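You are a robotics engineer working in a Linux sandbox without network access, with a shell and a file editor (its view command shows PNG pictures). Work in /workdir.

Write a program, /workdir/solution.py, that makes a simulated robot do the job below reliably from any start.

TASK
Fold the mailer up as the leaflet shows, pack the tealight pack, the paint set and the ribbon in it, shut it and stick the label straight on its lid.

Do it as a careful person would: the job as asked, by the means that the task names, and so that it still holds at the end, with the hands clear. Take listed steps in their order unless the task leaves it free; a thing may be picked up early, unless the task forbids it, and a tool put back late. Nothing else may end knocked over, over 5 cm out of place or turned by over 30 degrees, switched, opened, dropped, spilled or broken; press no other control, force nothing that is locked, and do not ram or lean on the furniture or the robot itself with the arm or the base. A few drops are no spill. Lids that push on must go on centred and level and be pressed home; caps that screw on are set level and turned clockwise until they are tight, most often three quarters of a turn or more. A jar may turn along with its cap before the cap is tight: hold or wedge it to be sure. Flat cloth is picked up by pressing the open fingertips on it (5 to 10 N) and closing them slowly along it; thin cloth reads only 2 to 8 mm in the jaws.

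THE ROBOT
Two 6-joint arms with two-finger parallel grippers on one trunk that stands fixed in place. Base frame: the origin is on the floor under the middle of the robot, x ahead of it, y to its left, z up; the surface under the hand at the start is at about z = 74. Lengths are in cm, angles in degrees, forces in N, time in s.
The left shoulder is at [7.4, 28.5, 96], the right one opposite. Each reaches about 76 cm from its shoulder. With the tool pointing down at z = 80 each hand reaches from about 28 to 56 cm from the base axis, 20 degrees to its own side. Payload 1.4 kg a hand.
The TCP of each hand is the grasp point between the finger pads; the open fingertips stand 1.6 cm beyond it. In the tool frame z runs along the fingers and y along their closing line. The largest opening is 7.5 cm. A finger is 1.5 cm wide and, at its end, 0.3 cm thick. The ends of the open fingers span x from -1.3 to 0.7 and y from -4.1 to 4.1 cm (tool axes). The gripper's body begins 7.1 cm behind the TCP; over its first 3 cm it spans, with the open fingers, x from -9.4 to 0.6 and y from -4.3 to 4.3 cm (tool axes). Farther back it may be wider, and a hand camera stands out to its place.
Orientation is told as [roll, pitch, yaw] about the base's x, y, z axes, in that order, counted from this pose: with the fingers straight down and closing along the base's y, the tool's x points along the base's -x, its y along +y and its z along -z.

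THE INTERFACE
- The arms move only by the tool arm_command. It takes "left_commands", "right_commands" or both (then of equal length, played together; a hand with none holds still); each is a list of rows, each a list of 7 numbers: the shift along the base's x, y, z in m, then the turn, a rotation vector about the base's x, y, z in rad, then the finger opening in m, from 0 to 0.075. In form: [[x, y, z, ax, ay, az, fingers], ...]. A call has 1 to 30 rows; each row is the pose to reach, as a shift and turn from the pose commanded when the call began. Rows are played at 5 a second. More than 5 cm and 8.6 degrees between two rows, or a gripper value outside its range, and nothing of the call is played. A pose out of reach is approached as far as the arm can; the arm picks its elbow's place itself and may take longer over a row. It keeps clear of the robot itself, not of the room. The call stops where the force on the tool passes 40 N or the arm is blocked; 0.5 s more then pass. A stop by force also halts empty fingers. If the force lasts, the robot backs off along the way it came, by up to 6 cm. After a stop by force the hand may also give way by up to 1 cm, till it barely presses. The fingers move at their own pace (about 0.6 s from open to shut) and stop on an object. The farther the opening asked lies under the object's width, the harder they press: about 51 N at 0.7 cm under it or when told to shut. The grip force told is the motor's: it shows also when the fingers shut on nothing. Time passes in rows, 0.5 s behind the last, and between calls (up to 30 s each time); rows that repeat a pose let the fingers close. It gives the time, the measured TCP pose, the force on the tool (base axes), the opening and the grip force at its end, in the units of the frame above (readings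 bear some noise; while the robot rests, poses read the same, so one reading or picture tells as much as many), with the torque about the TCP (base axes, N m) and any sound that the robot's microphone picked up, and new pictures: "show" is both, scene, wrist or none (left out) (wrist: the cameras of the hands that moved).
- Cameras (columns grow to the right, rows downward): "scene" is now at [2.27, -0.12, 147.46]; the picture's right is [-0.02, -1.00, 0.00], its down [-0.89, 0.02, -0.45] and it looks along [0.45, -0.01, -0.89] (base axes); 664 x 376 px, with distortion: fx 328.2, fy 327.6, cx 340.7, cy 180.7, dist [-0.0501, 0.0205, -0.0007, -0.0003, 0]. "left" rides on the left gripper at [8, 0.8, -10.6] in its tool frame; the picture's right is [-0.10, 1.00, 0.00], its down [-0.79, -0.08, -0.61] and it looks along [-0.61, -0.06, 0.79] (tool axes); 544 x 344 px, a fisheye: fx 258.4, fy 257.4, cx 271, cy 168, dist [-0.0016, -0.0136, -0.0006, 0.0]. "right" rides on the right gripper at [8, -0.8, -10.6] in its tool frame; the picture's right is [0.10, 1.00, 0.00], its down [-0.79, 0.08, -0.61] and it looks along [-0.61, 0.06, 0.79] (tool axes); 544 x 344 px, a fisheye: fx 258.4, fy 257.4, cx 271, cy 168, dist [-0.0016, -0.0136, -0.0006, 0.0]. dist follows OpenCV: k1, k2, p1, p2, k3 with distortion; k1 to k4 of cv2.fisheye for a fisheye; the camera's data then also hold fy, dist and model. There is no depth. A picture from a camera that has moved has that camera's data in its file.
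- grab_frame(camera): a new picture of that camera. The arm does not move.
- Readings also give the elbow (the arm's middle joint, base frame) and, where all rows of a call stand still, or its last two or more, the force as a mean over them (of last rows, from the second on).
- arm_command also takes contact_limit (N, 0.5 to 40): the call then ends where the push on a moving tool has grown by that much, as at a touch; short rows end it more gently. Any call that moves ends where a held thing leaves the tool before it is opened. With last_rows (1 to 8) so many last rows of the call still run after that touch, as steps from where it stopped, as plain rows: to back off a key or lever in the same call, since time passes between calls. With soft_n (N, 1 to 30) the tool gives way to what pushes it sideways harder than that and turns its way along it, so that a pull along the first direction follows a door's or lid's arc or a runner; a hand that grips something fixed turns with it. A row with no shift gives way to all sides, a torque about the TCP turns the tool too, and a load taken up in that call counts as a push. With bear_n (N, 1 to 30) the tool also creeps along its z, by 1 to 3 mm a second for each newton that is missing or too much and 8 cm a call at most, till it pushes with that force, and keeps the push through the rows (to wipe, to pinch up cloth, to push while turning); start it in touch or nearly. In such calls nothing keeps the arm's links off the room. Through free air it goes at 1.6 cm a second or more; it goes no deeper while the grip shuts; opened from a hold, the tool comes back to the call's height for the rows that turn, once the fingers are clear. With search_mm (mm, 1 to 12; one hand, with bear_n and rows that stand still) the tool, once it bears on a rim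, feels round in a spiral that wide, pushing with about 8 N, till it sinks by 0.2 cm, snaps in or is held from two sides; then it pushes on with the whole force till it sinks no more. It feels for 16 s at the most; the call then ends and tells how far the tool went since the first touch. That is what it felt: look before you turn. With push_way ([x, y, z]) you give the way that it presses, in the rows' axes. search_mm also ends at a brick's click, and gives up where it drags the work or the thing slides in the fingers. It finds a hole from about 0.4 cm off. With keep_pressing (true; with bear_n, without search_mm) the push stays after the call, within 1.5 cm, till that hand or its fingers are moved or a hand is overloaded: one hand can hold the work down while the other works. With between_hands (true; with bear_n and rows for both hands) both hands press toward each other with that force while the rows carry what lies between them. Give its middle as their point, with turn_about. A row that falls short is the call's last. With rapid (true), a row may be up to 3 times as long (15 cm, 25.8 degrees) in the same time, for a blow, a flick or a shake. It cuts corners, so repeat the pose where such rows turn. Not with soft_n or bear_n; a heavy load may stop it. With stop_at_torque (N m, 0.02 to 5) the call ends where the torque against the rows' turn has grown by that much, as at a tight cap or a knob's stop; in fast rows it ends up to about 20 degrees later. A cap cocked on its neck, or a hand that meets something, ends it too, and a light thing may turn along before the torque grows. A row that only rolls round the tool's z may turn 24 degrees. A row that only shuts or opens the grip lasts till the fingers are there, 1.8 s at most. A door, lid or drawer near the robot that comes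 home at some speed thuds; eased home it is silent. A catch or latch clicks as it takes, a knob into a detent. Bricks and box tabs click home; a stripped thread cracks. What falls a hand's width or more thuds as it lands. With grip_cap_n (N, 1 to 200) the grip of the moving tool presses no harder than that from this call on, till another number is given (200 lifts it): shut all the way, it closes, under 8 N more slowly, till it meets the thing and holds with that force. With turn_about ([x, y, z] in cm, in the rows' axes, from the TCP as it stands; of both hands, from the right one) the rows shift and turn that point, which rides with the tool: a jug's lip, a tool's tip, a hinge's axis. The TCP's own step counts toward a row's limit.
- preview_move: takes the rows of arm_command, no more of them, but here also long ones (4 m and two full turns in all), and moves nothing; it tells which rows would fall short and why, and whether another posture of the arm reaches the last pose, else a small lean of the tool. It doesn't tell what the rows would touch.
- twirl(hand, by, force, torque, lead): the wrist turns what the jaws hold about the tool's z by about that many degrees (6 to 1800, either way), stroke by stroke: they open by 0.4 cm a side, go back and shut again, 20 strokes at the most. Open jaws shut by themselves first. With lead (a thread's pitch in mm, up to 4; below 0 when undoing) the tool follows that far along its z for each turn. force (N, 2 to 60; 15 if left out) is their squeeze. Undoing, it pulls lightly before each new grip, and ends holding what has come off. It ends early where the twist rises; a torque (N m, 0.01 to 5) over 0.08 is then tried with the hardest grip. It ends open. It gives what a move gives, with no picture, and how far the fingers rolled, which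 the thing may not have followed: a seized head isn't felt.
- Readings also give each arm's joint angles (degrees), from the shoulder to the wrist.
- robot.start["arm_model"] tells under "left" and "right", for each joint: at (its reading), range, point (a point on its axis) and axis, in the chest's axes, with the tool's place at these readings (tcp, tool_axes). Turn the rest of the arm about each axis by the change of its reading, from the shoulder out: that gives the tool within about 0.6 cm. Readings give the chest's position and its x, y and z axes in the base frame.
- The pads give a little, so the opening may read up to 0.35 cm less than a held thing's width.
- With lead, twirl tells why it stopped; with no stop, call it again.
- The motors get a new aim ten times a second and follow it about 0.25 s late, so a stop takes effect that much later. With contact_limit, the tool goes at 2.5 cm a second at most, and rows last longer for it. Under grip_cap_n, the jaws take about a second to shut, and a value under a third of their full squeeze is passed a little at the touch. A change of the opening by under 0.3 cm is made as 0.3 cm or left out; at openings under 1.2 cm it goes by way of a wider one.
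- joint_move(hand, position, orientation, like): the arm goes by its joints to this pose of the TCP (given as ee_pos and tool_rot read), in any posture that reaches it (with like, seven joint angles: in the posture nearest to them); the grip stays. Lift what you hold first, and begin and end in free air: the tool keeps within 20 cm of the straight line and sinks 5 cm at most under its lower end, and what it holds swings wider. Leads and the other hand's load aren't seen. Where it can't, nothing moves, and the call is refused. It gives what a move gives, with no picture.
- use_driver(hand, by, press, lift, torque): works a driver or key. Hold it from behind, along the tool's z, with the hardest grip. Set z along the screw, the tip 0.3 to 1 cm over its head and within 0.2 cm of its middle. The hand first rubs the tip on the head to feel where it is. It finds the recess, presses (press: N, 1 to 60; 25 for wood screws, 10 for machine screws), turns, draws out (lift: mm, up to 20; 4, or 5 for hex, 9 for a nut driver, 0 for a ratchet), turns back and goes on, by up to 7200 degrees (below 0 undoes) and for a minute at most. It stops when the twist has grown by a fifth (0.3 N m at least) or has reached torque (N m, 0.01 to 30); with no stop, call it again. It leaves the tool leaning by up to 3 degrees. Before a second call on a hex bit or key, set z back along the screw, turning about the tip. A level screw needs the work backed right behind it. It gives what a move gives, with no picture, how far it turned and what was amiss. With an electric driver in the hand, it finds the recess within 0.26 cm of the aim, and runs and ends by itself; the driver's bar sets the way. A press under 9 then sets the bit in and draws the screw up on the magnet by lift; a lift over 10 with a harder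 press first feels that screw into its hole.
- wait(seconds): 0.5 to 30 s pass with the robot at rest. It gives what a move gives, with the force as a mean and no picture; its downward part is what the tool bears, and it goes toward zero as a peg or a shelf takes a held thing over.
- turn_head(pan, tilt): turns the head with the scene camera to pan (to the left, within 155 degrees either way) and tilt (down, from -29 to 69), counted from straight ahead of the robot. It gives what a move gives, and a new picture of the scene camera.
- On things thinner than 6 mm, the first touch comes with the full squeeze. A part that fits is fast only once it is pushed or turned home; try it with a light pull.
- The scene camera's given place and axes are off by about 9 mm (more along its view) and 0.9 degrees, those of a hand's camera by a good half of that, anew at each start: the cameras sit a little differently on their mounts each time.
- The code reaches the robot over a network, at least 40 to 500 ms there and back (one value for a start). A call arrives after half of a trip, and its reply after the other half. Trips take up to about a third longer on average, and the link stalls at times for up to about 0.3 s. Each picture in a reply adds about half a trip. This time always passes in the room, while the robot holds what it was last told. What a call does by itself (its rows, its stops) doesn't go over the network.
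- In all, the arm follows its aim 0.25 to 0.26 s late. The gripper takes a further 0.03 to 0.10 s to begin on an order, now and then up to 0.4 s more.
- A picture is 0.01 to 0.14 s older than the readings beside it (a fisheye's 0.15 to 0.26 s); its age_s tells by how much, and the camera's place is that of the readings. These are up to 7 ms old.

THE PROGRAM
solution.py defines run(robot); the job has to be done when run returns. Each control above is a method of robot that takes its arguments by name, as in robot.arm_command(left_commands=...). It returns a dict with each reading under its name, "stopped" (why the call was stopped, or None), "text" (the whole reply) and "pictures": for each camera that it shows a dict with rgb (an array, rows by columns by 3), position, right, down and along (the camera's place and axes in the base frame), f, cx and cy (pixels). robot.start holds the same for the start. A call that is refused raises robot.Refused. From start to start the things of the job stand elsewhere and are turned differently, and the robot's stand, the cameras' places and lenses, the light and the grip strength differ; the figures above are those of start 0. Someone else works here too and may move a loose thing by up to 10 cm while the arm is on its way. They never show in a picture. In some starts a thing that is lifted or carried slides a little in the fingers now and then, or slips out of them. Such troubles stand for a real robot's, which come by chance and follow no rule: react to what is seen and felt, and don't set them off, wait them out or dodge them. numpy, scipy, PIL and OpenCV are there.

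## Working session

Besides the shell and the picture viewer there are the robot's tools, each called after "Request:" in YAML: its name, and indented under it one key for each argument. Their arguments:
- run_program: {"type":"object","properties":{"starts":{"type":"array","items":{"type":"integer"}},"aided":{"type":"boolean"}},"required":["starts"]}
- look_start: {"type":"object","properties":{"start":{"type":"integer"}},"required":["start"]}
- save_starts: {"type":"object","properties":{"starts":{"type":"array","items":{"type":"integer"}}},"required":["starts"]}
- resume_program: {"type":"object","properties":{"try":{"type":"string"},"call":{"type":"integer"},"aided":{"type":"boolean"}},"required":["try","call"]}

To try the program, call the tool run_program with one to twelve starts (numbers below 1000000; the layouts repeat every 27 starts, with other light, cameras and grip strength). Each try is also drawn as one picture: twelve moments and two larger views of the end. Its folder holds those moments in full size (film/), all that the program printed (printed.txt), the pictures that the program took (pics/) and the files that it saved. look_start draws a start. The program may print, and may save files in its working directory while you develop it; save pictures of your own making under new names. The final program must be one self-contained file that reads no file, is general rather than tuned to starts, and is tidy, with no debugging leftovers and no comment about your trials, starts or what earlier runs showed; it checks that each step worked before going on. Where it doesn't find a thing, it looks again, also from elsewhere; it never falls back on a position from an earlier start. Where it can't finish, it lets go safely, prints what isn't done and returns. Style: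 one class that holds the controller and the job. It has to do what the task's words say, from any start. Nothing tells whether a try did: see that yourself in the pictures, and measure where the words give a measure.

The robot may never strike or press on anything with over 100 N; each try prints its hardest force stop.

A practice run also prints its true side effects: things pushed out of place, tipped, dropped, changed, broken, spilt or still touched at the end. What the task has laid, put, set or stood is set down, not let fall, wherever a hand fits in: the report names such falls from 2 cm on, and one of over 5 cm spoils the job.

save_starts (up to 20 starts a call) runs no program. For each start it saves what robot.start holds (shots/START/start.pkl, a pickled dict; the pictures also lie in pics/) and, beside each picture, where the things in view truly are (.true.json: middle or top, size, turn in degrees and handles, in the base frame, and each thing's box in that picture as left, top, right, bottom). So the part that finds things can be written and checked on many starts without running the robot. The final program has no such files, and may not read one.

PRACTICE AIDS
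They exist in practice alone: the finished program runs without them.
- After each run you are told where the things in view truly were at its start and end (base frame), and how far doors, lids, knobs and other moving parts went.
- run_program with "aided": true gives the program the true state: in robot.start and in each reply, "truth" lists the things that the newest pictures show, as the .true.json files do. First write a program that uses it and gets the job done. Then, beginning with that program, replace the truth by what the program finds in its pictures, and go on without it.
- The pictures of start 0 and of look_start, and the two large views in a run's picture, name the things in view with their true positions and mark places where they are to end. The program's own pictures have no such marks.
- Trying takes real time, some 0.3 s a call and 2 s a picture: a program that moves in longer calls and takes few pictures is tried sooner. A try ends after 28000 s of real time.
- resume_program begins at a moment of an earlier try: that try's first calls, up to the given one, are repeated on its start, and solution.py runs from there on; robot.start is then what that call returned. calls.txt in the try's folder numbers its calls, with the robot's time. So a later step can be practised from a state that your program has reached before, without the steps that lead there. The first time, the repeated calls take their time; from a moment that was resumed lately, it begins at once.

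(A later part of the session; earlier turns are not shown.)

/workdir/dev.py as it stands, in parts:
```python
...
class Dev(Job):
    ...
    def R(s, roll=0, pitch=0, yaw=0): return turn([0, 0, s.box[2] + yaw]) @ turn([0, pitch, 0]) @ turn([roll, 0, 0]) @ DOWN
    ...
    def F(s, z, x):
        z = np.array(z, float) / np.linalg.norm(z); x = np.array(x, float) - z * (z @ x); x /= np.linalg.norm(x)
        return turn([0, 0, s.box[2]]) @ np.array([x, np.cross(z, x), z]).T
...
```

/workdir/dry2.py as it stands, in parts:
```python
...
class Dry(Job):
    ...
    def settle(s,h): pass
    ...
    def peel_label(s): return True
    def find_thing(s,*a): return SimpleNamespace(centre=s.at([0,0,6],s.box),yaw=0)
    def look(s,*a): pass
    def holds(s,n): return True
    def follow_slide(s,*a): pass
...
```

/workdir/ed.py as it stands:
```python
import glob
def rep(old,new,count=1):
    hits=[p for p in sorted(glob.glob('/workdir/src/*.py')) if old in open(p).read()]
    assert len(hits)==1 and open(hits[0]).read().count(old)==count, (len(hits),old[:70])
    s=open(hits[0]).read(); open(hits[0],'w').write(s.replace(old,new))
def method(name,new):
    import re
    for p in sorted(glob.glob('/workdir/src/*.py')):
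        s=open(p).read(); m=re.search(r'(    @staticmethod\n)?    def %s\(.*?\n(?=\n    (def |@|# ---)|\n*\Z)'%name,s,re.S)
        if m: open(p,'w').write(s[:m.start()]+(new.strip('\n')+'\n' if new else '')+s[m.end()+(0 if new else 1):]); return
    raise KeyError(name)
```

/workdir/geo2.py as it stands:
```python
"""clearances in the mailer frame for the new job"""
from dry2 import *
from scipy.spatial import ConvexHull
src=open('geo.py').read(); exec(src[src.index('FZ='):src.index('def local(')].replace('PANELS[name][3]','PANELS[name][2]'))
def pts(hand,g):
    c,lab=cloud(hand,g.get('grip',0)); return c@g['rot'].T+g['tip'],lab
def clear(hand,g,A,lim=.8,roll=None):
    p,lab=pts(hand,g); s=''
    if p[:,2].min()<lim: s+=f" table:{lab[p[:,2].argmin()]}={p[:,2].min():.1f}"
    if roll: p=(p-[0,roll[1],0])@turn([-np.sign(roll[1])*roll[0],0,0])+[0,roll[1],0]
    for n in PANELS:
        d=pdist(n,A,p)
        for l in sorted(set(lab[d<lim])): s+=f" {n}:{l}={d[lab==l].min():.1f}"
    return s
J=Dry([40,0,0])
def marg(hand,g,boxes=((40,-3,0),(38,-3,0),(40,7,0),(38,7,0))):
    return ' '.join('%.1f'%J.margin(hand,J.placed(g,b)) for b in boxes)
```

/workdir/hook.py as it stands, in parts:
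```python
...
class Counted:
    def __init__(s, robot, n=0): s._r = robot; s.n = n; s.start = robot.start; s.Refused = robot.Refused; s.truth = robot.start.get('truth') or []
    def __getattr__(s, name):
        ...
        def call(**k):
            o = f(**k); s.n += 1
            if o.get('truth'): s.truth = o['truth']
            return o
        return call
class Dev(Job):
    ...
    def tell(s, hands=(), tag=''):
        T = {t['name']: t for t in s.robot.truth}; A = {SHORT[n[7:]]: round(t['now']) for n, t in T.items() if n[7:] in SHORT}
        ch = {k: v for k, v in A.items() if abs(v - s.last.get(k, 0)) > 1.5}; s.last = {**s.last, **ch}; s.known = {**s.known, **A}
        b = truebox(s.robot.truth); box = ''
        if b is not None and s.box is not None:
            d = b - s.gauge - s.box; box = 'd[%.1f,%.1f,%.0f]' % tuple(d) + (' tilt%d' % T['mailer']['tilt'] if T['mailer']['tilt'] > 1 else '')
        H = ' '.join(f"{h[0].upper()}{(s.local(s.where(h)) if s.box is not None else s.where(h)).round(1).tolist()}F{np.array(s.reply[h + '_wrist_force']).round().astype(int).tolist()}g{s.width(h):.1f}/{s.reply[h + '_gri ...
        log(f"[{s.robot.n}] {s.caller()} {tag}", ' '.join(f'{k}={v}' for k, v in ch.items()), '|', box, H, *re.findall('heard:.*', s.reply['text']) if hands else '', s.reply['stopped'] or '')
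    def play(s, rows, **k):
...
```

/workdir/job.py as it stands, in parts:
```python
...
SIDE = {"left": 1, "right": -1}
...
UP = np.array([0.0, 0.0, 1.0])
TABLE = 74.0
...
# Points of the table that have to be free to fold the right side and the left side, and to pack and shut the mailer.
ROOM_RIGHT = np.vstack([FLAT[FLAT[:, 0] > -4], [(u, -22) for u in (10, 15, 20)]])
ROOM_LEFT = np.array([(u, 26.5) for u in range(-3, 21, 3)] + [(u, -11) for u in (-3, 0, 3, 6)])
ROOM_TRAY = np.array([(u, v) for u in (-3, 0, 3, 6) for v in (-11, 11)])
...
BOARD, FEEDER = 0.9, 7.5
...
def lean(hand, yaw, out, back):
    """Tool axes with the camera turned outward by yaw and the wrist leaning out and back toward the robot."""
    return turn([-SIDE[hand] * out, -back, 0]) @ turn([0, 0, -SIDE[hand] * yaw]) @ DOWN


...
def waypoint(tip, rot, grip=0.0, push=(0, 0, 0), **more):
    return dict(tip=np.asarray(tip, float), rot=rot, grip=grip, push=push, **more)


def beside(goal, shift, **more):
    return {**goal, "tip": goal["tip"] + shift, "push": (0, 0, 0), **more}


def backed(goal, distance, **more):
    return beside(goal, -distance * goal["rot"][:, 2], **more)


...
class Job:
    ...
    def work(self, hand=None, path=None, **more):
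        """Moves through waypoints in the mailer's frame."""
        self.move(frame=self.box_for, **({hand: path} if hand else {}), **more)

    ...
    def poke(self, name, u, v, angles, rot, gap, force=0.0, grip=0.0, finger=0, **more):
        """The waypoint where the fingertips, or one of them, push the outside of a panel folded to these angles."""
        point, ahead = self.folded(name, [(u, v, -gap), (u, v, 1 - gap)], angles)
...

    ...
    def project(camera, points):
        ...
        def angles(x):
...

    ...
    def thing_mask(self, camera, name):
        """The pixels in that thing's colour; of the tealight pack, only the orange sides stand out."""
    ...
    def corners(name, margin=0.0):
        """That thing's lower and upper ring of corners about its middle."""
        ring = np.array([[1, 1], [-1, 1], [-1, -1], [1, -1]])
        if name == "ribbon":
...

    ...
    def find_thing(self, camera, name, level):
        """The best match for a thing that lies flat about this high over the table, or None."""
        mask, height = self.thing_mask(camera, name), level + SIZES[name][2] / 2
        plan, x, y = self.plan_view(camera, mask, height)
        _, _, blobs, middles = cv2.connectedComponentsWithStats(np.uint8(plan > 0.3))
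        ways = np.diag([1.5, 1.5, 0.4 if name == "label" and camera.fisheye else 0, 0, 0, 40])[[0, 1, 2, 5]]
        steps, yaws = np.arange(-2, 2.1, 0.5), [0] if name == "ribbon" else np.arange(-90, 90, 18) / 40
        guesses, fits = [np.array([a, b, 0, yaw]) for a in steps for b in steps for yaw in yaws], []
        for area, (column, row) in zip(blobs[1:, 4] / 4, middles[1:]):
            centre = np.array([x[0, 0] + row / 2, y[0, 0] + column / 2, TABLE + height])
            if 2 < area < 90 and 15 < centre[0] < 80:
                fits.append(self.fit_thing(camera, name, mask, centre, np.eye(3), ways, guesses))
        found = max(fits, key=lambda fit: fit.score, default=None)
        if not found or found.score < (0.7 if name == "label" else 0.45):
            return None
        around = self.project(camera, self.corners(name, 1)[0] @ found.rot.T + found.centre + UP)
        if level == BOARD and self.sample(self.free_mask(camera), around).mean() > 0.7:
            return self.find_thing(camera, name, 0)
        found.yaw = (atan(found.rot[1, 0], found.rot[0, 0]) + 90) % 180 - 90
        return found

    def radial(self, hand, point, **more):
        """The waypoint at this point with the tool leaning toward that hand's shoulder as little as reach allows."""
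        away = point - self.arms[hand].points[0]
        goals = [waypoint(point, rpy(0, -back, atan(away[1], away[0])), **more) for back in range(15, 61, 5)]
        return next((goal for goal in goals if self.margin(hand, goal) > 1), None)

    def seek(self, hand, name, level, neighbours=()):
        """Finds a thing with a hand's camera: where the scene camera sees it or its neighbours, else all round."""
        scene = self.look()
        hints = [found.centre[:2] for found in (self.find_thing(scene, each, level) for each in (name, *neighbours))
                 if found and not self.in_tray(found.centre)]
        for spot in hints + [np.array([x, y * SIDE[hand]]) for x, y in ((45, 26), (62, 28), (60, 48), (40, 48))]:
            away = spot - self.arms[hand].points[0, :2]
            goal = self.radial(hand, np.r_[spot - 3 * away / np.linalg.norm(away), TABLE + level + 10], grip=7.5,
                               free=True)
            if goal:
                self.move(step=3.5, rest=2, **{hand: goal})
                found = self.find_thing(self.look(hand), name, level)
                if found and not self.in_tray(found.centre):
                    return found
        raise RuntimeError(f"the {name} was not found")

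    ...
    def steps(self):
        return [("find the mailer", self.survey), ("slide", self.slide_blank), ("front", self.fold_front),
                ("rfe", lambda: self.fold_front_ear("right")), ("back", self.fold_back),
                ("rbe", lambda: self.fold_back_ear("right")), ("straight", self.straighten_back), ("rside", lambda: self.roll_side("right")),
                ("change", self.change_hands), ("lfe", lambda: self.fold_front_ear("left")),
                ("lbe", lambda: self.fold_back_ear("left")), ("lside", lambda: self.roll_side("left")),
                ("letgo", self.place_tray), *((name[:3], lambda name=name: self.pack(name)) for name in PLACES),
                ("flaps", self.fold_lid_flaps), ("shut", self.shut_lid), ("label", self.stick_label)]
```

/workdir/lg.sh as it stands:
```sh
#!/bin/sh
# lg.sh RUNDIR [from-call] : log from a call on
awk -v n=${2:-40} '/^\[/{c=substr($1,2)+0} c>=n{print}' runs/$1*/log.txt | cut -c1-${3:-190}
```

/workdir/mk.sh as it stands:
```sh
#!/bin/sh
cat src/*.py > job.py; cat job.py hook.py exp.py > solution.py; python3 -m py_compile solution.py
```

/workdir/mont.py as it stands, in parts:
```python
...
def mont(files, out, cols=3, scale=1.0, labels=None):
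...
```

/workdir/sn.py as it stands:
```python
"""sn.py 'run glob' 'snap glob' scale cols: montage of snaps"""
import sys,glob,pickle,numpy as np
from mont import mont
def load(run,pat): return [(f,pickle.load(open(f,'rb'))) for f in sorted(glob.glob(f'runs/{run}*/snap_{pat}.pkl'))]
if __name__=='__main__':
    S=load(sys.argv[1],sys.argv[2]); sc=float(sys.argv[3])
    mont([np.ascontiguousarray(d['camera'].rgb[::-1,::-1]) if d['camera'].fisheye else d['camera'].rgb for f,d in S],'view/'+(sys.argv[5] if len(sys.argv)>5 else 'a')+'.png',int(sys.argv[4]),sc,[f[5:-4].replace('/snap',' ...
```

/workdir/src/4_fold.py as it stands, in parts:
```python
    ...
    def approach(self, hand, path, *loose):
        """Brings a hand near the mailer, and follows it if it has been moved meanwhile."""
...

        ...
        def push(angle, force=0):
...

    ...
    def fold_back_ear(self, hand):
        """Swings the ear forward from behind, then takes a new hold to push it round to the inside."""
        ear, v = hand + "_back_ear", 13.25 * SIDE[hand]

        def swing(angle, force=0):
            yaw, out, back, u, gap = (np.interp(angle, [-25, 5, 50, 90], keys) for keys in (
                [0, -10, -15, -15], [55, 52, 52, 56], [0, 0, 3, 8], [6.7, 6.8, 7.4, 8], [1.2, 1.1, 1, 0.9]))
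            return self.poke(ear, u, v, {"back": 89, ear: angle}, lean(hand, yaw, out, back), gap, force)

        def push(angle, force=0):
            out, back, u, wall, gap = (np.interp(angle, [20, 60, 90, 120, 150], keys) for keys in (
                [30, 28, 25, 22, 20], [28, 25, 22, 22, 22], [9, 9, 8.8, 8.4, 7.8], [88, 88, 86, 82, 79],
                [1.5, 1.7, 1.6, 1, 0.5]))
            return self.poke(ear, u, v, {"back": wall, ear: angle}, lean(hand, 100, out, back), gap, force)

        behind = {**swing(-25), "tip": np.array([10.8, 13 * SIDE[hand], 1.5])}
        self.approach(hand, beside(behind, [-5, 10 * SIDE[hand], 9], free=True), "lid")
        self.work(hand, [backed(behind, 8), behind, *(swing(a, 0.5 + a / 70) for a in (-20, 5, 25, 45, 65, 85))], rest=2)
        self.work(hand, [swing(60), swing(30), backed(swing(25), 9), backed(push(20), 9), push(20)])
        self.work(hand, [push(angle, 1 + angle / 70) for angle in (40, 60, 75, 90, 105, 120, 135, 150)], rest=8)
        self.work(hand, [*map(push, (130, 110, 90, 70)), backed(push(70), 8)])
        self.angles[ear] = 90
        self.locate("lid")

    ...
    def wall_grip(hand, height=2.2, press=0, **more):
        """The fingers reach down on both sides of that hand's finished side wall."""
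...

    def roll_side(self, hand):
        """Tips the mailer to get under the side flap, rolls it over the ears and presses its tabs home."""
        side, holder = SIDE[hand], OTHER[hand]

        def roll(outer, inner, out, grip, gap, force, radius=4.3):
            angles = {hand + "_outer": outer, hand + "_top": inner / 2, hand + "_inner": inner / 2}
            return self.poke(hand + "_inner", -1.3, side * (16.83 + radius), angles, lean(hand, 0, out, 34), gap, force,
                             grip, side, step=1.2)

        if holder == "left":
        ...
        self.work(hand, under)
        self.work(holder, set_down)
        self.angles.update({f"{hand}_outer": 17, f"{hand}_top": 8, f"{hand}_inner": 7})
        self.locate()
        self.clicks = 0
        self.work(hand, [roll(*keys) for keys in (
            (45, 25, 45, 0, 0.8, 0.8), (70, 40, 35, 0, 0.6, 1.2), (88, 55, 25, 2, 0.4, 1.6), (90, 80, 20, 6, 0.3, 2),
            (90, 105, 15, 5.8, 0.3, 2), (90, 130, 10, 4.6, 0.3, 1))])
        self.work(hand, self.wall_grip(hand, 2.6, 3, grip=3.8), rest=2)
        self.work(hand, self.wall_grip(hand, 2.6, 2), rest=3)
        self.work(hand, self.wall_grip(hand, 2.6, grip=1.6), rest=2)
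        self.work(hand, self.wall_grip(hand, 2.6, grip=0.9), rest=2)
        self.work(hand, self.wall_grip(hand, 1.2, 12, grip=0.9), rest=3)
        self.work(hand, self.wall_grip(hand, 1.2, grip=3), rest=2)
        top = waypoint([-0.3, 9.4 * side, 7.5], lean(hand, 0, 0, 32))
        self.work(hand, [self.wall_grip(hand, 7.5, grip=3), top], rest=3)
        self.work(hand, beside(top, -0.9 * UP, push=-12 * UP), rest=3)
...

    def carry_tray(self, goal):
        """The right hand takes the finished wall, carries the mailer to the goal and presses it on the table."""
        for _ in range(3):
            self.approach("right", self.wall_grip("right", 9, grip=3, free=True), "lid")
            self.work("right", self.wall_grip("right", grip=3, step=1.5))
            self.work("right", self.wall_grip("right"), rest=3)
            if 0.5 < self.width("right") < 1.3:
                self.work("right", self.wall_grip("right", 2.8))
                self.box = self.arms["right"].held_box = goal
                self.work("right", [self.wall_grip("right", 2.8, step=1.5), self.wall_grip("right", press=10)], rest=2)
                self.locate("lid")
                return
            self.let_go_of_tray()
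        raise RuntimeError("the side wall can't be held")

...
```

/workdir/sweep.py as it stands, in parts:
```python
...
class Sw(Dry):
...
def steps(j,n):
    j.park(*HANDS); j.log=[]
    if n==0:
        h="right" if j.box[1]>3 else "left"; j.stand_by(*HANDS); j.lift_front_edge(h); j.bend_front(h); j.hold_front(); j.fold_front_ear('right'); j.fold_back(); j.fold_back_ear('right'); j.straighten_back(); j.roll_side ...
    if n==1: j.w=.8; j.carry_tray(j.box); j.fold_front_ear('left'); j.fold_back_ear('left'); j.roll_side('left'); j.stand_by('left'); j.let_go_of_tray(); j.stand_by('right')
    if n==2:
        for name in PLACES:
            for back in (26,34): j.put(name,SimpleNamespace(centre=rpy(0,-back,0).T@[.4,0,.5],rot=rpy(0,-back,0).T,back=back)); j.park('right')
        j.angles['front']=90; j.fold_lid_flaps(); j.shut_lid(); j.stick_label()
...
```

View /workdir/runs/078_start5/film.png

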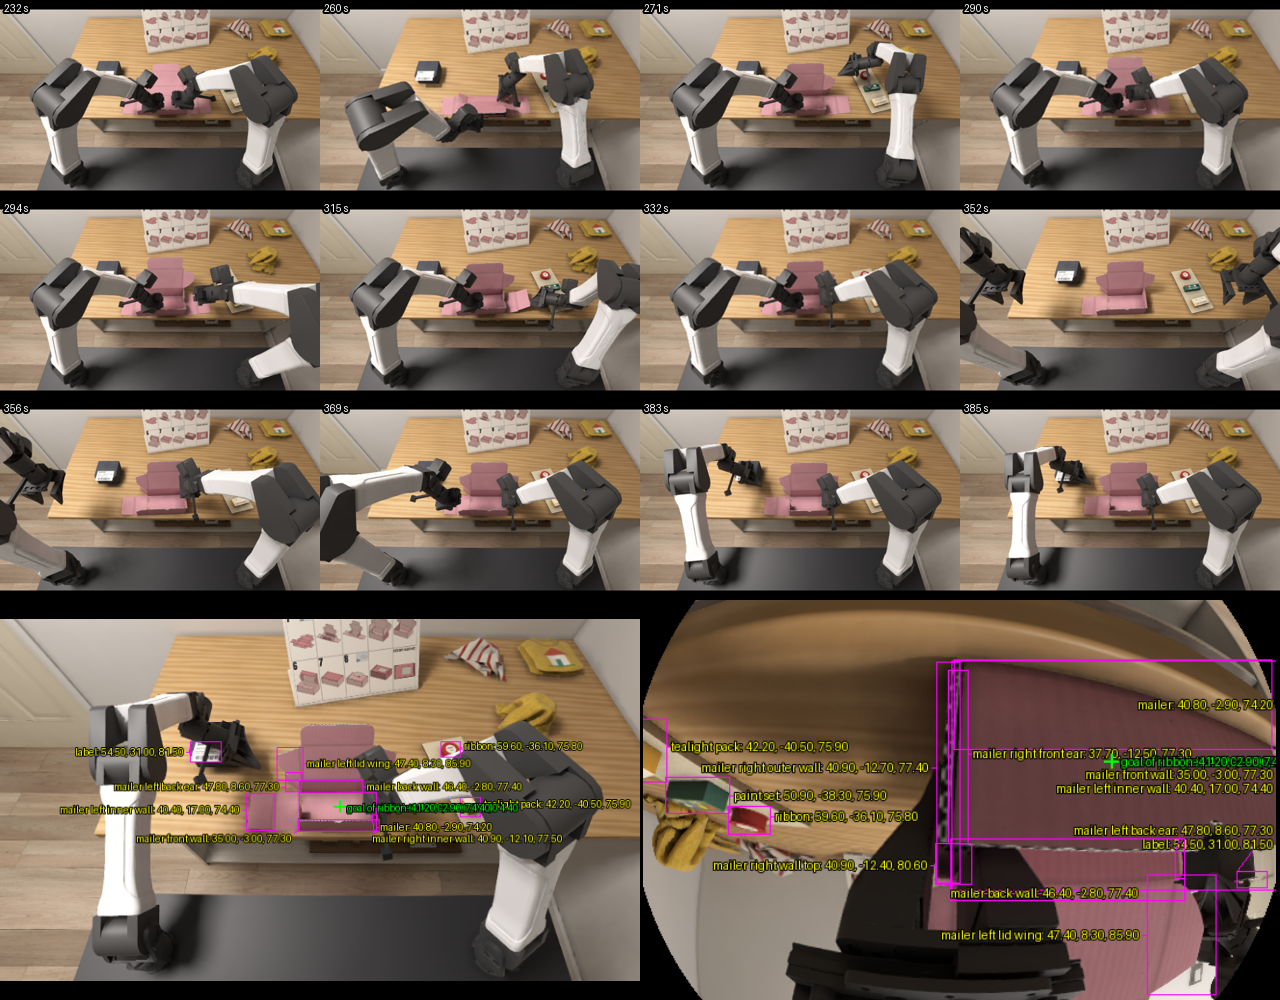

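```bash
cd /workdir; python3 - <<'E'
from ed import *
rep("""        self.approach(hand, beside(behind, [-5, 10 * SIDE[hand], 9], free=True), "lid")
        self.work(hand, [backed(behind, 8), behind, *(swing(a, 0.5 + a / 70) for a in (-20, 5, 25, 45, 65, 85))], rest=2)
        self.work(hand, [swing(60), swing(30), backed(swing(25), 9), backed(push(20), 9), push(20)])
""","""        self.approach(hand, beside(behind, [-3, 8 * side, 12], free=True), "lid")
        self.work(hand, [beside(behind, [0, 3.5 * side, 9]), beside(behind, [0, side, 2.5]), behind,
                         *(swing(angle, 0.5 + angle / 70) for angle in (-20, 5, 25, 45, 65, 85))], rest=2)
        self.work(hand, [swing(60), swing(30), beside(swing(20), [0, 2.5 * side, 8]), backed(push(20), 9), push(20)])
""")
rep("""        ear, v = hand + "_back_ear", 13.25 * SIDE[hand]
""","""        ear, side = hand + "_back_ear", SIDE[hand]
""")
rep("""self.poke(ear, u, v, {"back": 89, ear: angle}""","""self.poke(ear, u, 13.25 * side, {"back": 89, ear: angle}""")
rep("""self.poke(ear, u, v, {"back": wall, ear: angle}""","""self.poke(ear, u, 13.25 * side, {"back": wall, ear: angle}""")
rep("np.array([10.8, 13 * SIDE[hand], 1.5])","np.array([10.8, 13 * side, 1.5])")
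E
./mk.sh; cat > t4.py <<'E'
from sweep import *
U=np.arange(-8,26,3)
for n,box,side,h in ((1,(40,-4,0),1,8.3),(0,(39,0,0),1,8.3),(0,(39,0,0),-1,3.6)):
    j=Sw(box); steps(j,n); R=collections.defaultdict(list)
    for k,p in j.log: R[k].append(p)
    print('phase',n,side,' '*12,' '.join('%3d'%u for u in U))
    for k,p in R.items():
        p=np.vstack(p); p=p[(p[:,2]<h)&(side*p[:,1]>18)]
        if len(p): print('%-22s'%k,' '.join('%3.0f'%abs(p[abs(p[:,0]-u)<=1.5,1]).max() if (abs(p[:,0]-u)<=1.5).any() else '  .' for u in U))
E
python3 t4.py
```

```text
phase 1 1               -8  -5  -2   1   4   7  10  13  16  19  22  25
fold_back_ear:972l      22  25  26  27  27  27  28  28  28  28   .   .
fold_back_ear:974l      21  23  24  29  29  28  29  28   .   .   .   .
fold_back_ear:975l       .   .  18  28  28   .   .   .   .   .   .   .
fold_back_ear:976l       .   .   .  27   .   .   .   .   .   .   .   .
roll_side:1014l         37  29   .   .   .   .   .   .   .   .   .   .
roll_side:1015l         37  37  36  35   .   .   .   .   .   .   .   .
roll_side:1020l         30  32  33  33   .   .   .   .   .   .   .   .
phase 0 1               -8  -5  -2   1   4   7  10  13  16  19  22  25
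lift_front_edge:842l    18  18   .   .   .   .   .   .   .   .   .   .
lift_front_edge:843l    19  19   .   .   .   .   .   .   .   .   .   .
lift_front_edge:844l    19  19  19  19   .   .   .   .   .   .   .   .
lift_front_edge:846l     .   .  19  19   .   .   .   .   .   .   .   .
lift_front_edge:847l     .   .  19  19   .   .   .   .   .   .   .   .
bend_front:857l          .   .   .   .   .   .   .   .   .   .   .   .
bend_front:859l         19   .   .   .   .   .   .   .   .   .   .   .
bend_front:862l         19  19  19  20   .   .   .   .   .   .   .   .
bend_front:863l         19  19  19  20   .   .   .   .   .   .   .   .
bend_front:865l         19   .   .   .   .   .   .   .   .   .   .   .
hold_front:877l         21   .   .   .   .   .   .   .   .   .   .   .
hold_front:881l         21  21  21   .   .   .   .   .   .   .   .   .
fold_back:921l          21  21  21   .   .   .   .   .   .   .   .   .
fold_back:924l          26  26   .   .   .   .   .   .   .   .   .   .
fold_back:926l          26  26  21   .   .   .   .   .   .   .   .   .
fold_back:928l          21  21  21   .   .   .   .   .   .   .   .   .
fold_back:929l          21  21  21   .   .   .   .   .   .   .   .   .
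fold_back:937l          21  21  21   .   .   .   .   .   .   .   .   .
roll_side:1014l         25  25  21   .   .   .   .   .   .   .   .   .
roll_side:1016l         24  24  22   .   .   .   .   .   .   .   .   .
release_front:888l      21  21  21   .   .   .   .   .   .   .   .   .
phase 0 -1               -8  -5  -2   1   4   7  10  13  16  19  22  25
fold_back:925r           .   .   .   .   .   .   .   .   .  21  21  22
fold_back:926r           .   .   .   .   .   .   .   .   .  19  20  20
fold_back:928r           .   .   .   .   .   .   .   .   .  19  19  19
fold_back_ear:972r       .   .   .  25  26  27  27  27  26  26   .   .
fold_back_ear:974r       .   .   .  25  26  27  27  25   .   .   .   .
roll_side:1015r          .   .  21   .   .   .   .   .   .   .   .   .
roll_side:1020r          .   .   .   .   .   .   .   .   .   .   .   .
```

```bash
cd /workdir; python3 - <<'E'
from ed import *
s=open('src/4_fold.py').read()
a=s.index("        self.work(hand, self.wall_grip(hand, 2.6, 3, grip=3.8), rest=2)")
b=s.index("    def carry_tray")
s=s[:a]+'''        self.work(hand, self.wall_grip(hand, 2.4, 3, grip=3.8), rest=2)
        self.work(hand, self.wall_grip(hand, 2.4, 2), rest=3)
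        self.angles.update({f"{hand}_{name}": 90 for name in ("outer", "top", "inner")})

    def press_tabs(self, hand):
        """Presses on the top of the rolled wall till both of its tabs have clicked into the base."""
        for v, force in ((9.3, 12), (9.1, 18), (9.5, 24), (9.3, 28)):
            top = waypoint([-0.3, v * SIDE[hand], 7.5], lean(hand, 0, 0, 32))
            self.work(hand, self.wall_grip(hand, 2.4, grip=3), rest=2)
            self.work(hand, [self.wall_grip(hand, 7.5, grip=3), top], rest=3)
            self.settle(hand)
            self.work(hand, [beside(top, -0.8 * UP), beside(top, -0.9 * UP, push=-force * UP)], rest=3)
            self.work(hand, top)
            if self.clicks >= 2:
                return
            self.work(hand, [self.wall_grip(hand, 7.5, grip=3.8), self.wall_grip(hand, 0.8, grip=3.8)], rest=2)
            self.work(hand, self.wall_grip(hand, 0.8, 2), rest=3)
        raise RuntimeError(f"the {hand} wall's tabs didn't click home")

    def fold_side(self, hand):
        self.roll_side(hand)
        self.press_tabs(hand)

'''+s[b:]
open('src/4_fold.py','w').write(s)
rep("rolls it over the ears and presses its tabs home.","and rolls it over the ears.")
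rep('side flap, and rolls','side flap and rolls')
rep('self.roll_side("right")),','self.fold_side("right")),'); rep('self.roll_side("left")),','self.fold_side("left")),')
rep("""[(u, -22) for u in (10, 15, 20)]])
ROOM_LEFT = np.array([(u, 26.5) for u in range(-3, 21, 3)] + [(u, -11) for u in (-3, 0, 3, 6)])""",
"""[(u, -24) for u in range(3, 22, 3)], [(-3.5, 24)]])
ROOM_LEFT = np.array([(u, 28 if u > 3 else 34.5) for u in range(-3, 21, 3)] + [(u, -11) for u in (-3, 0, 3, 6)])""")
s=open('hook.py').read()
s=s.replace("""*re.findall('heard:.*', s.reply['text']) if hands else '', s.reply['stopped'] or '')""","""*s.robot.notes); s.robot.notes.clear()""")
s=s.replace("s._r = robot; s.n = n;","s._r = robot; s.n = n; s.notes = [];")
s=s.replace("""            if o.get('truth'): s.truth = o['truth']
""","""            if o.get('truth'): s.truth = o['truth']
            s.notes += re.findall('heard:.*', o.get('text', '')) + ([o['stopped'][:90]] if o.get('stopped') else [])
""")
open('hook.py','w').write(s)
E
sed -i 's/j.roll_side(/j.fold_side(/g' dry2.py sweep.py; sed -i 's/def holds(s,n): return True/def holds(s,n): return True\n    clicks=property(lambda s:2,lambda s,v:None)/' dry2.py
cat > exp.py <<'E'
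RESUME=('/workdir/runs/078_start5/ck_change.pkl','change')
E
./mk.sh
```

```text
(no output)
```

Request:
resume_program:
  try: "078_start5"
  call: 143
  aided: true

```text
start 5: the program ran to its end; ended at 621 s after 151 calls; force stops 0; side effects: none; picture: runs/079_start5/film.png
truly, at the start (base frame, cm): mailer middle [42.6, -3.6, 74.1], turned -86.0 degrees; tealight pack middle [42.2, -40.5, 75.9], turned -73.0 degrees; mailer inside top [43.0, -3.6, 74.3], turned -86.0 degrees; paint set middle [50.9, -38.3, 75.9], turned -80.0 degrees; ribbon middle [59.6, -36.1, 75.8], turned -76.0 degrees; label middle [54.5, 31.0, 81.5], turned -90.0 degrees; mailer left front ear middle [33.0, 7.7, 74.1], turned to -0.0 degrees (shut 90.0, open 0.0); mailer front wall middle [33.8, -4.3, 74.1], turned to -0.0 degrees (shut 90.0, open 0.0); mailer left outer wall middle [41.6, 9.4, 74.1], turned to -0.0 degrees (shut 90.0, open 0.0); mailer left wall top middle [41.3, 12.8, 74.1], turned to 0.0 degrees (shut 90.0, open 0.0); mailer left inner wall middle [41.0, 16.3, 74.1], turned to 0.0 degrees (shut 90.0, open 0.0); mailer left back ear middle [50.3, 9.0, 74.1], turned to 0.0 degrees (shut 90.0, open 0.0); mailer right front ear middle [34.9, -16.2, 74.1], turned to -0.0 degrees (shut 90.0, open 0.0); mailer back wall middle [51.4, -2.9, 74.1], turned to -0.0 degrees (shut 90.0, open 0.0); mailer right outer wall middle [43.6, -16.6, 74.1], turned to -0.0 degrees (shut 90.0, open 0.0); mailer right wall top middle [43.8, -20.0, 74.1], turned to 0.0 degrees (shut 90.0, open 0.0)
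truly, at the end (base frame, cm): mailer middle [40.9, -4.3, 74.1], turned -90.0 degrees; tealight pack middle [42.2, -40.5, 75.9], turned -73.0 degrees; mailer inside top [41.3, -4.3, 74.3], turned -90.0 degrees; paint set middle [50.9, -38.3, 75.9], turned -80.0 degrees; ribbon middle [59.6, -36.1, 75.8], turned -76.0 degrees; label middle [54.5, 31.0, 81.5], turned -90.0 degrees; project board middle [50.9, -38.3, 74.4], turned -76.0 degrees; mailer right lid wing middle [48.2, -15.4, 85.8], turned to -2.5 degrees (shut 90.0, open 0.0); mailer right wall top middle [40.9, -13.8, 80.5], turned to 82.1 degrees (shut 90.0, open 0.0); mailer right front ear middle [37.7, -13.8, 77.2], turned to 89.5 degrees (shut 90.0, open 0.0); mailer right outer wall middle [40.9, -14.2, 77.3], turned to 89.6 degrees (shut 90.0, open 0.0); mailer right inner wall middle [40.9, -13.5, 77.4], turned to 97.2 degrees (shut 90.0, open 0.0); label feeder middle [59.5, 31.0, 77.7], turned -90.0 degrees; mailer left lid wing middle [48.1, 6.7, 85.8], turned to 1.3 degrees (shut 90.0, open 0.0); mailer left wall top middle [40.9, 5.2, 80.4], turned to 91.3 degrees (shut 90.0, open 0.0); mailer tuck flap middle [50.2, -4.3, 93.8], turned to 1.2 degrees (shut 90.0, open 0.0)
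truly, parts that move: mailer left front ear turns from 90 (shut) to 0 (open) degrees: -0 at the start, -0.5 to 170.2 on the way, 89.5 at the end; mailer front wall turns from 90 (shut) to 0 (open) degrees: -0 at the start, -0 to 91.5 on the way, 88.9 at the end; mailer left outer wall turns from 90 (shut) to 0 (open) degrees: -0 at the start, -0 to 90.4 on the way, 89.6 at the end; mailer left wall top turns from 90 (shut) to 0 (open) degrees: 0 at the start, 0 to 98.4 on the way, 91.3 at the end; mailer left inner wall turns from 90 (shut) to 0 (open) degrees: 0 at the start, 0 to 106.1 on the way, 88.1 at the end; mailer left back ear turns from 90 (shut) to 0 (open) degrees: 0 at the start, -40.1 to 170.1 on the way, 89.5 at the end; mailer right front ear turns from 90 (shut) to 0 (open) degrees: -0 at the start, -0 to 93.4 on the way, 89.5 at the end; mailer back wall turns from 90 (shut) to 0 (open) degrees: -0 at the start, -0 to 93.7 on the way, 88.9 at the end
```

```bash
cd /workdir; ./lg.sh 079 152 190 | grep -v "fit 2"
```

```text
[152] carry_tray:1051   | d[-0.0,-0.2,0] R[-0.3,-9.5,2.2]F[1,0,4]g0.8/60
[153] carry_tray:1053   | d[-0.3,-0.3,0] R[-0.5,-9.7,2.5]F[0,0,-1]g0.8/60
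[154] carry_tray:1055   | d[-0.7,-0.1,1] R[-0.9,-9.7,2.1]F[-4,0,12]g0.8/60
== lfe call 155 t=364 cpu=1 [39.93 -4.2   0.67] ri=98 rt=82 rfe=90 ro=90 lbe=-40 B=90 L=-14 F=91 rbe=90 rw=-3
[156] fold_front_ear:950   | d[-0.0,0.1,-0] L[-8.1,16.3,11.3]F[1,0,1]g0.0/46
[158] fold_front_ear:951  lfe=170 F=88 | d[-0.1,0.1,0] L[-4.9,6.6,3.0]F[4,2,1]g0.0/46
[159] fold_front_ear:952  lfe=94 | d[-0.1,0.1,0] L[-2.7,15.3,11.1]F[1,-1,-1]g0.0/46
== lbe call 159 t=378 cpu=1 [39.93 -4.2   0.74] ri=98 rt=82 rfe=90 ro=90 lfe=94 lbe=-40 B=90 L=-14 F=88 rbe=90 rw=-3
[160] fold_back_ear:971   | d[-0.1,0.1,0] L[7.6,21.2,13.1]F[-2,-1,1]g0.0/46
[162] fold_back_ear:972  lbe=79 | d[-0.1,0.1,-0] L[1.8,10.7,2.4]F[1,1,0]g0.0/46
[164] fold_back_ear:974  lbe=39 | d[-0.1,0.1,-0] L[5.4,13.9,3.1]F[-1,2,1]g0.0/47
[165] fold_back_ear:975  lbe=170 | d[-0.1,0.1,-0] L[4.8,5.7,3.4]F[-2,1,0]g0.0/46
[166] fold_back_ear:976   | d[-0.1,0.1,-0] L[-0.3,15.9,10.1]F[0,-1,0]g0.0/46
== lside call 167 t=403 cpu=2 [39.88 -4.19  1.24] ri=98 rt=82 rfe=90 ro=90 lfe=94 lbe=170 B=90 L=-14 F=88 rbe=90 rw=-3
[168] roll_side:1014   | d[0.1,-0.3,-1] tilt13 R[-0.2,-10.0,2.2]F[0,0,4]g0.8/61 L[-5.0,25.6,7.1]F[-1,1,1]g0.0/47
[169] roll_side:1015   | d[0.1,-0.3,-1] tilt13 L[-1.7,20.5,3.7]F[-1,1,0]g0.0/46
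[170] roll_side:1016  li=7 lt=8 lo=16 | d[0.2,0.0,-1] R[-0.3,-9.4,2.0]F[-3,-1,12]g0.8/60
[172] roll_side:1020  li=25 lt=98 lo=90 lbe=94 | d[-0.1,0.1,-1] L[-1.2,7.8,4.0]F[-2,1,2]g4.6/0
[173] roll_side:1023  lfe=91 li=58 lbe=92 | d[-0.1,0.1,-1] L[-0.7,9.1,1.9]F[-1,-1,0]g3.8/1
[174] roll_side:1024  li=106 lt=74 lbe=90 | d[0.0,0.1,-0] L[-0.8,9.5,1.9]F[2,-2,2]g0.8/59
[175] press_tabs:1031  li=102 lt=77 | d[0.0,0.2,-0] L[-0.7,9.7,2.0]F[-1,0,0]g3.0/0
[176] press_tabs:1032  lt=79 li=100 | d[0.0,0.2,-0] L[-0.4,9.4,7.2]F[-1,0,0]g0.0/46
[180] press_tabs:1034  lt=92 li=88 | d[0.0,0.2,-0] L[-1.1,9.0,6.6]F[0,0,16]g0.0/46 heard: click, click
[181] press_tabs:1035   | d[0.0,0.2,-0] L[-0.6,9.0,7.5]F[0,0,0]g0.0/46
== letgo call 181 t=436 cpu=2 [40.25 -4.3   0.5 ] ri=98 rt=82 rfe=90 li=88 ro=90 lt=91 lfe=90 lo=90 lbe=90 B=90 L=-14 F=88 rbe=90 rw=-3
[182] place_tray:1073   | d[0.0,0.2,-0] L[-3.2,28.2,16.9]F[1,0,0]g0.0/47
[183] let_go_of_tray:1062   | d[0.0,0.2,-0] R[-0.3,-9.2,2.2]F[-1,0,0]g3.0/0
[184] let_go_of_tray:1063   | d[0.0,0.2,-0] R[-0.1,-9.3,10.1]F[0,0,0]g3.0/0
[185] place_tray:1075   | d[0.0,0.2,-0] R[-3.0,-27.9,17.2]F[0,0,-1]g0.0/45
[186] choose_place:662   | d[0.0,0.2,-0] L[-10.2,46.8,22.1]F[-1,-1,-1]g7.5/0 R[-10.7,-37.5,21.8]F[0,0,-1]g7.5/0
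== tea call 188 t=450 cpu=2 [40.33 -4.17  0.09] ri=97 rt=82 rfe=90 li=88 ro=90 lt=91 lfe=90 lo=90 lbe=90 B=89 L=-14 F=89 rbe=90
[192] seek:651   | d[-0.0,0.0,0] R[7.1,-33.1,10.8]F[-2,0,0]g7.5/0
[194] seek:651   | d[-0.0,0.0,0] R[15.9,-31.1,11.0]F[-4,-2,0]g7.5/0
[196] seek:651   | d[-0.0,0.0,0] R[1.7,-21.9,11.0]F[1,1,0]g7.5/0
[198] seek:651   | d[-0.0,0.0,0] R[18.6,-23.7,11.0]F[-2,0,0]g7.5/0
[200] seek:651   | d[-0.0,0.0,0] R[16.5,-43.0,10.9]F[-2,2,0]g7.5/0
[202] seek:651   | d[-0.0,0.0,0] R[-3.1,-42.4,10.9]F[1,-1,0]g7.5/0
[204] pick:1116   | d[-0.0,0.0,0] R[1.2,-36.0,6.2]F[1,0,1]g6.5/0
[209] pack:1179   | d[-0.0,0.0,0] R[1.4,-36.2,6.4]F[0,0,0]g7.5/0
[210] pack:1180   | d[-0.0,0.0,0] R[-10.1,-38.1,22.1]F[0,1,-1]g7.5/0
[214] seek:651   | d[-0.0,0.0,-0] R[7.0,-33.3,11.0]F[-1,1,-1]g7.5/0
[216] seek:651   | d[-0.0,0.0,-0] R[16.0,-31.3,11.0]F[-2,0,0]g7.5/0
[218] seek:651   | d[-0.0,0.0,-0] R[1.9,-22.2,11.1]F[2,0,0]g7.5/0
[220] seek:651   | d[-0.0,0.0,-0] R[18.8,-23.9,11.2]F[-2,0,0]g7.5/0
[222] seek:651   | d[-0.0,0.0,-0] R[16.7,-43.0,11.0]F[-2,2,-2]g7.5/0
[224] seek:651   | d[-0.0,0.0,-0] R[-2.8,-42.5,11.2]F[2,-1,0]g7.5/0
[226] pick:1116   | d[-0.0,0.0,-0] R[1.5,-36.3,6.5]F[0,0,1]g6.6/0
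[229] pack:1179   | d[-0.0,0.0,-0] R[1.4,-36.2,6.4]F[0,0,0]g7.5/0
[230] pack:1180   | d[-0.0,0.0,-0] R[-10.2,-37.9,22.3]F[1,-1,0]g7.5/0
[234] seek:651   | d[-0.0,0.0,-0] R[7.1,-33.0,10.9]F[-1,1,0]g7.5/0
[236] seek:651   | d[-0.0,0.0,-0] R[16.1,-31.1,11.1]F[-1,0,1]g7.5/0
[238] seek:651   | d[-0.0,0.0,-0] R[1.9,-22.1,10.8]F[1,1,0]g7.5/0
[240] seek:651   | d[-0.0,0.0,-0] R[18.8,-23.8,11.0]F[-3,0,0]g7.5/0
[242] seek:651   | d[-0.0,0.0,-0] R[16.8,-43.2,11.2]F[-2,0,0]g7.5/0
[244] seek:651   | d[-0.0,0.0,-0] R[-3.0,-42.6,10.8]F[1,0,0]g7.5/0
[246] pick:1116   | d[-0.0,0.0,-0] R[1.6,-36.1,6.4]F[0,-1,0]g6.6/0
[249] pack:1179   | d[-0.0,0.0,-0] R[1.5,-36.1,6.4]F[1,-1,0]g7.5/0
[250] pack:1180   | d[-0.0,0.0,-0] R[-10.1,-37.8,22.0]F[0,1,-1]g7.5/0
[254] seek:651   | d[-0.0,0.0,0] R[7.2,-33.2,11.0]F[-2,1,0]g7.5/0
[256] seek:651   | d[-0.0,0.0,0] R[16.1,-31.4,11.3]F[-1,0,0]g7.5/0
[258] seek:651   | d[-0.0,0.0,0] R[1.8,-22.2,11.0]F[1,1,0]g7.5/0
[260] seek:651   | d[-0.0,0.0,0] R[18.9,-23.9,11.1]F[-2,0,0]g7.5/0
[262] seek:651   | d[-0.0,0.0,0] R[17.0,-43.3,11.1]F[-1,0,0]g7.5/0
[264] seek:651   | d[-0.0,0.0,0] R[-3.1,-42.4,10.9]F[0,-1,0]g7.5/0
[266] pick:1116   | d[-0.0,0.0,0] R[1.5,-36.1,6.5]F[-1,0,0]g6.6/0
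[268] pack:1179   | d[-0.0,0.0,0] R[1.4,-36.2,6.3]F[0,-1,0]g7.5/0
[269] pack:1180   | d[-0.0,0.0,0] R[-10.2,-38.0,22.2]F[-1,0,0]g7.5/0
[273] seek:651   | d[-0.0,0.0,-0] R[7.5,-33.4,11.1]F[-2,0,0]g7.5/0
[275] seek:651   | d[-0.0,0.0,-0] R[16.0,-31.3,11.2]F[-2,0,0]g7.5/0
[277] seek:651   | d[-0.0,0.0,-0] R[1.6,-22.2,10.9]F[2,0,0]g7.5/0
[279] seek:651   | d[-0.0,0.0,-0] R[19.0,-24.0,11.4]F[-1,0,1]g7.5/0
[281] seek:651   | d[-0.0,0.0,-0] R[17.1,-43.2,11.3]F[-3,1,0]g7.5/0
[283] seek:651   | d[-0.0,0.0,-0] R[-3.2,-42.4,10.9]F[2,0,0]g7.5/0
[285] pick:1116   | d[-0.0,0.0,-0] R[1.4,-36.3,6.4]F[0,0,0]g6.5/0
[290] pack:1179   | d[-0.0,0.0,-0] R[1.5,-36.1,6.4]F[1,-1,-1]g7.5/0
[291] pack:1180   | d[-0.0,0.0,-0] R[-10.4,-37.8,22.1]F[0,1,0]g7.5/0
FAILED ['run:1459', '<lambda>:1383', 'pack:1184'] RuntimeError("the tealight pack didn't get into the mailer")
```

```bash
cd /workdir; python3 sn.py 079 '[12][09][0-9]_*right' 0.8 3; ls runs/079*/snap_19* runs/079*/snap_20*
```

```text
runs/079_start5/snap_190_filling_scene.pkl
runs/079_start5/snap_191_seek_scene.pkl
runs/079_start5/snap_193_seek_right.pkl
runs/079_start5/snap_195_seek_right.pkl
runs/079_start5/snap_197_seek_right.pkl
runs/079_start5/snap_199_seek_right.pkl
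runs/079_start5/snap_201_seek_right.pkl
runs/079_start5/snap_203_seek_right.pkl
runs/079_start5/snap_208_pick_right.pkl
```

```bash
cd /workdir; cat > t5.py <<'E'
from dry2 import *
from sn import load
from mont import mont
import sys
S=load(sys.argv[1],sys.argv[2]); name=sys.argv[3]; j=Dry([40,0,0]); ims=[];T=[]
for f,d in S:
    c=d['camera']; j.box=d['box']; m=j.thing_mask(c,name); F=Job.find_thing(j,c,name,FEEDER if name=='label' else BOARD)
    im=c.rgb.copy(); im[m>0]=(im[m>0]*.3+np.array([0,0,255])*.7).astype(np.uint8)
    t=[t for t in d['truth'] if t['name']==name]
    print(f[-22:],F and (F.centre.round(1),round(F.yaw),round(F.score,2)),t and (np.array(t[0]['centre'])-np.r_[d['gauge'][:2],0]).round(1))
    if F:
        for ring in j.project(c,j.corners(name)@F.rot.T+F.centre): cv2.polylines(im,[np.int32(ring)],1,(0,255,0))
    ims+=[np.ascontiguousarray(a[::-1,::-1]) if c.fisheye and 0 else a for a in ([c.rgb,im] if len(sys.argv)>4 else [im])]; T+=[f[-22:]]*(2 if len(sys.argv)>4 else 1)
mont(ims,'view/a.png',2 if len(ims)<5 else 3,1 if len(ims)<5 else .8,T)
E
sed -i 's/    def find_thing(s,\*a): return SimpleNamespace(centre=s.at(\[0,0,6\],s.box),yaw=0)/    def find_thing(s,*a): return Job.find_thing(s,*a) if a[0] else SimpleNamespace(centre=s.at([0,0,6],s.box),yaw=0)/' dry2.py; python3 t5.py 079 '[12][09][3578]_*right' 'tealight pack'
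```

```text
nap_193_seek_right.pkl None [ 41.6 -40.3  75.9]
nap_195_seek_right.pkl None [ 41.6 -40.3  75.9]
nap_197_seek_right.pkl None [ 41.6 -40.3  75.9]
nap_203_seek_right.pkl (array([ 41.9, -40.7,  75.9]), -72, np.float64(0.8)) [ 41.6 -40.3  75.9]
nap_208_pick_right.pkl None [ 41.6 -40.3  75.9]
```

View /workdir/view/a.png

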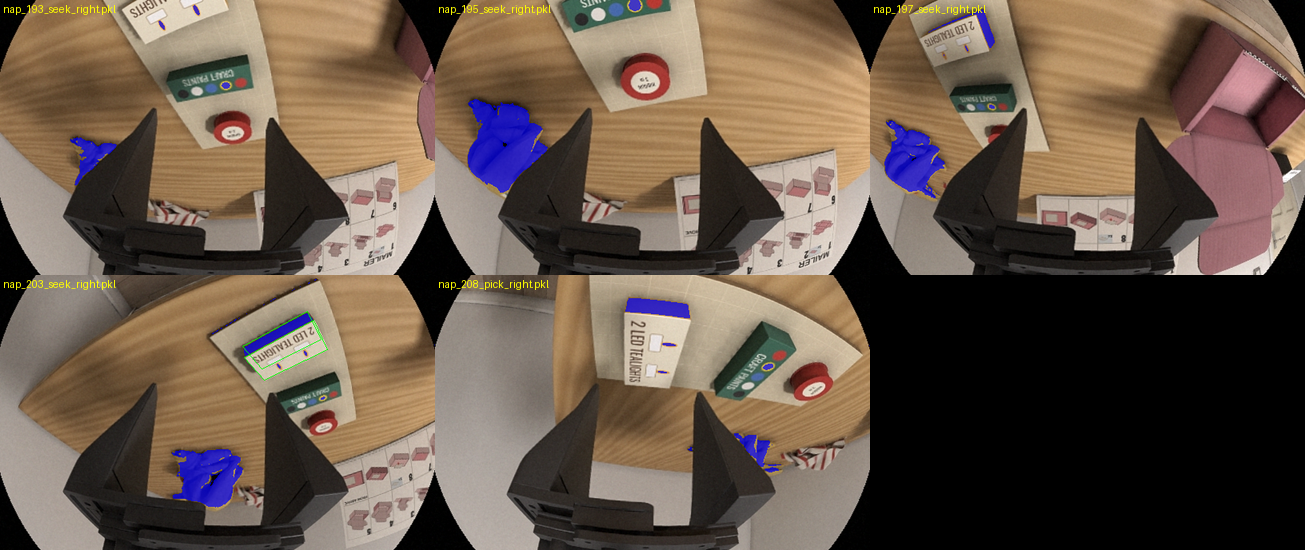

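```bash
cd /workdir; python3 - <<'E'
from ed import *
rep("steps, yaws = np.arange(-2, 2.1, 0.5), [0]","steps, yaws = np.arange(-3, 3.1, 0.5), [0]")
rep("for back in range(15, 61, 5)]","for back in range(5, 61, 5)]")
rep("np.r_[spot - 3 * away / np.linalg.norm(away), TABLE + level + 10]","np.r_[spot - 6 * away / np.linalg.norm(away), TABLE + level + 10]")
E
./mk.sh;  time python3 t5.py 079 '[12][09][135789]_*right' 'tealight pack'
```

```text
nap_193_seek_right.pkl None [ 41.6 -40.3  75.9]
nap_195_seek_right.pkl None [ 41.6 -40.3  75.9]
nap_197_seek_right.pkl (array([ 42. , -40.4,  75.9]), -70, np.float64(0.62)) [ 41.6 -40.3  75.9]
nap_199_seek_right.pkl None [ 41.6 -40.3  75.9]
nap_201_seek_right.pkl None [ 41.6 -40.3  75.9]
nap_203_seek_right.pkl (array([ 41.9, -40.7,  75.9]), -72, np.float64(0.8)) [ 41.6 -40.3  75.9]
nap_208_pick_right.pkl (array([ 41.7, -40.8,  75.9]), -75, np.float64(0.77)) [ 41.6 -40.3  75.9]
real	0m2.464s
user	0m2.527s
sys	0m0.116s
```

```bash
cd /workdir; cat > exp.py <<'E'
RESUME=('/workdir/runs/079_start5/ck_tea.pkl','tea')
E
./mk.sh
```

```text
(no output)
```

Request:
resume_program:
  try: "079_start5"
  call: 188
  aided: true

```text
start 5: the program ran to its end; ended at 608 s after 92 calls; force stops 0; side effects: tealight pack was let fall 2 cm into its place; paint set was let fall 3 cm into its place; picture: runs/080_start5/film.png
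truly, at the start (base frame, cm): mailer middle [42.6, -3.6, 74.1], turned -86.0 degrees; tealight pack middle [42.2, -40.5, 75.9], turned -73.0 degrees; mailer inside top [43.0, -3.6, 74.3], turned -86.0 degrees; paint set middle [50.9, -38.3, 75.9], turned -80.0 degrees; ribbon middle [59.6, -36.1, 75.8], turned -76.0 degrees; label middle [54.5, 31.0, 81.5], turned -90.0 degrees; mailer left front ear middle [33.0, 7.7, 74.1], turned to -0.0 degrees (shut 90.0, open 0.0); mailer front wall middle [33.8, -4.3, 74.1], turned to -0.0 degrees (shut 90.0, open 0.0); mailer left outer wall middle [41.6, 9.4, 74.1], turned to -0.0 degrees (shut 90.0, open 0.0); mailer left wall top middle [41.3, 12.8, 74.1], turned to 0.0 degrees (shut 90.0, open 0.0); mailer left inner wall middle [41.0, 16.3, 74.1], turned to 0.0 degrees (shut 90.0, open 0.0); mailer left back ear middle [50.3, 9.0, 74.1], turned to 0.0 degrees (shut 90.0, open 0.0); mailer right front ear middle [34.9, -16.2, 74.1], turned to -0.0 degrees (shut 90.0, open 0.0); mailer back wall middle [51.4, -2.9, 74.1], turned to -0.0 degrees (shut 90.0, open 0.0); mailer right outer wall middle [43.6, -16.6, 74.1], turned to -0.0 degrees (shut 90.0, open 0.0); mailer right wall top middle [43.8, -20.0, 74.1], turned to 0.0 degrees (shut 90.0, open 0.0)
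truly, at the end (base frame, cm): mailer middle [40.7, -4.3, 74.1], turned -89.0 degrees; tealight pack middle [39.4, 0.8, 75.3], turned 3.0 degrees; mailer inside top [41.1, -4.3, 74.3], turned -89.0 degrees; paint set middle [39.8, -9.7, 75.3], turned 0.0 degrees; ribbon middle [39.7, -4.8, 75.2], turned -69.0 degrees; label middle [54.5, 31.0, 81.5], turned -90.0 degrees; project board middle [50.9, -38.3, 74.4], turned -76.0 degrees; mailer right wall top middle [40.8, -13.8, 80.5], turned to 82.1 degrees (shut 90.0, open 0.0); mailer right lid wing middle [48.1, -15.2, 85.8], turned to -2.5 degrees (shut 90.0, open 0.0); mailer right outer wall middle [40.8, -14.1, 77.3], turned to 89.6 degrees (shut 90.0, open 0.0); mailer right inner wall middle [40.8, -13.4, 77.4], turned to 97.2 degrees (shut 90.0, open 0.0); mailer right back ear middle [44.0, -13.8, 77.2], turned to 89.5 degrees (shut 90.0, open 0.0); label feeder middle [59.5, 31.0, 77.7], turned -90.0 degrees; yellow t-shirt middle [71.7, -62.9, 77.4], its own corners (two of the hem, then the upper outer ends) [[81.4, -59.7, 74.3], [72.1, -59.4, 74.1], [64.8, -55.7, 74.4], [75.1, -72.5, 74.1]], the middle of its top edge [62.2, -67.0, 75.1], 23% lying open; mailer left lid wing middle [47.7, 6.8, 85.8], turned to 1.3 degrees (shut 90.0, open 0.0); mailer front wall middle [35.0, -4.3, 77.3], turned to 89.2 degrees (shut 90.0, open 0.0)
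truly, parts that move: mailer left front ear turns from 90 (shut) to 0 (open) degrees: -0 at the start, -0.5 to 170.2 on the way, 89.5 at the end; mailer front wall turns from 90 (shut) to 0 (open) degrees: -0 at the start, -0 to 90.7 on the way, 89.2 at the end; mailer left outer wall turns from 90 (shut) to 0 (open) degrees: -0 at the start, -0 to 90.4 on the way, 89.6 at the end; mailer left wall top turns from 90 (shut) to 0 (open) degrees: 0 at the start, 0 to 98.4 on the way, 91.3 at the end; mailer left inner wall turns from 90 (shut) to 0 (open) degrees: 0 at the start, 0 to 106.1 on the way, 88.1 at the end; mailer left back ear turns from 90 (shut) to 0 (open) degrees: 0 at the start, 0 to 170.1 on the way, 89.5 at the end; mailer right front ear turns from 90 (shut) to 0 (open) degrees: -0 at the start, -0 to 89.8 on the way, 89.5 at the end; mailer back wall turns from 90 (shut) to 0 (open) degrees: -0 at the start, -0 to 89.9 on the way, 89.1 at the end
```

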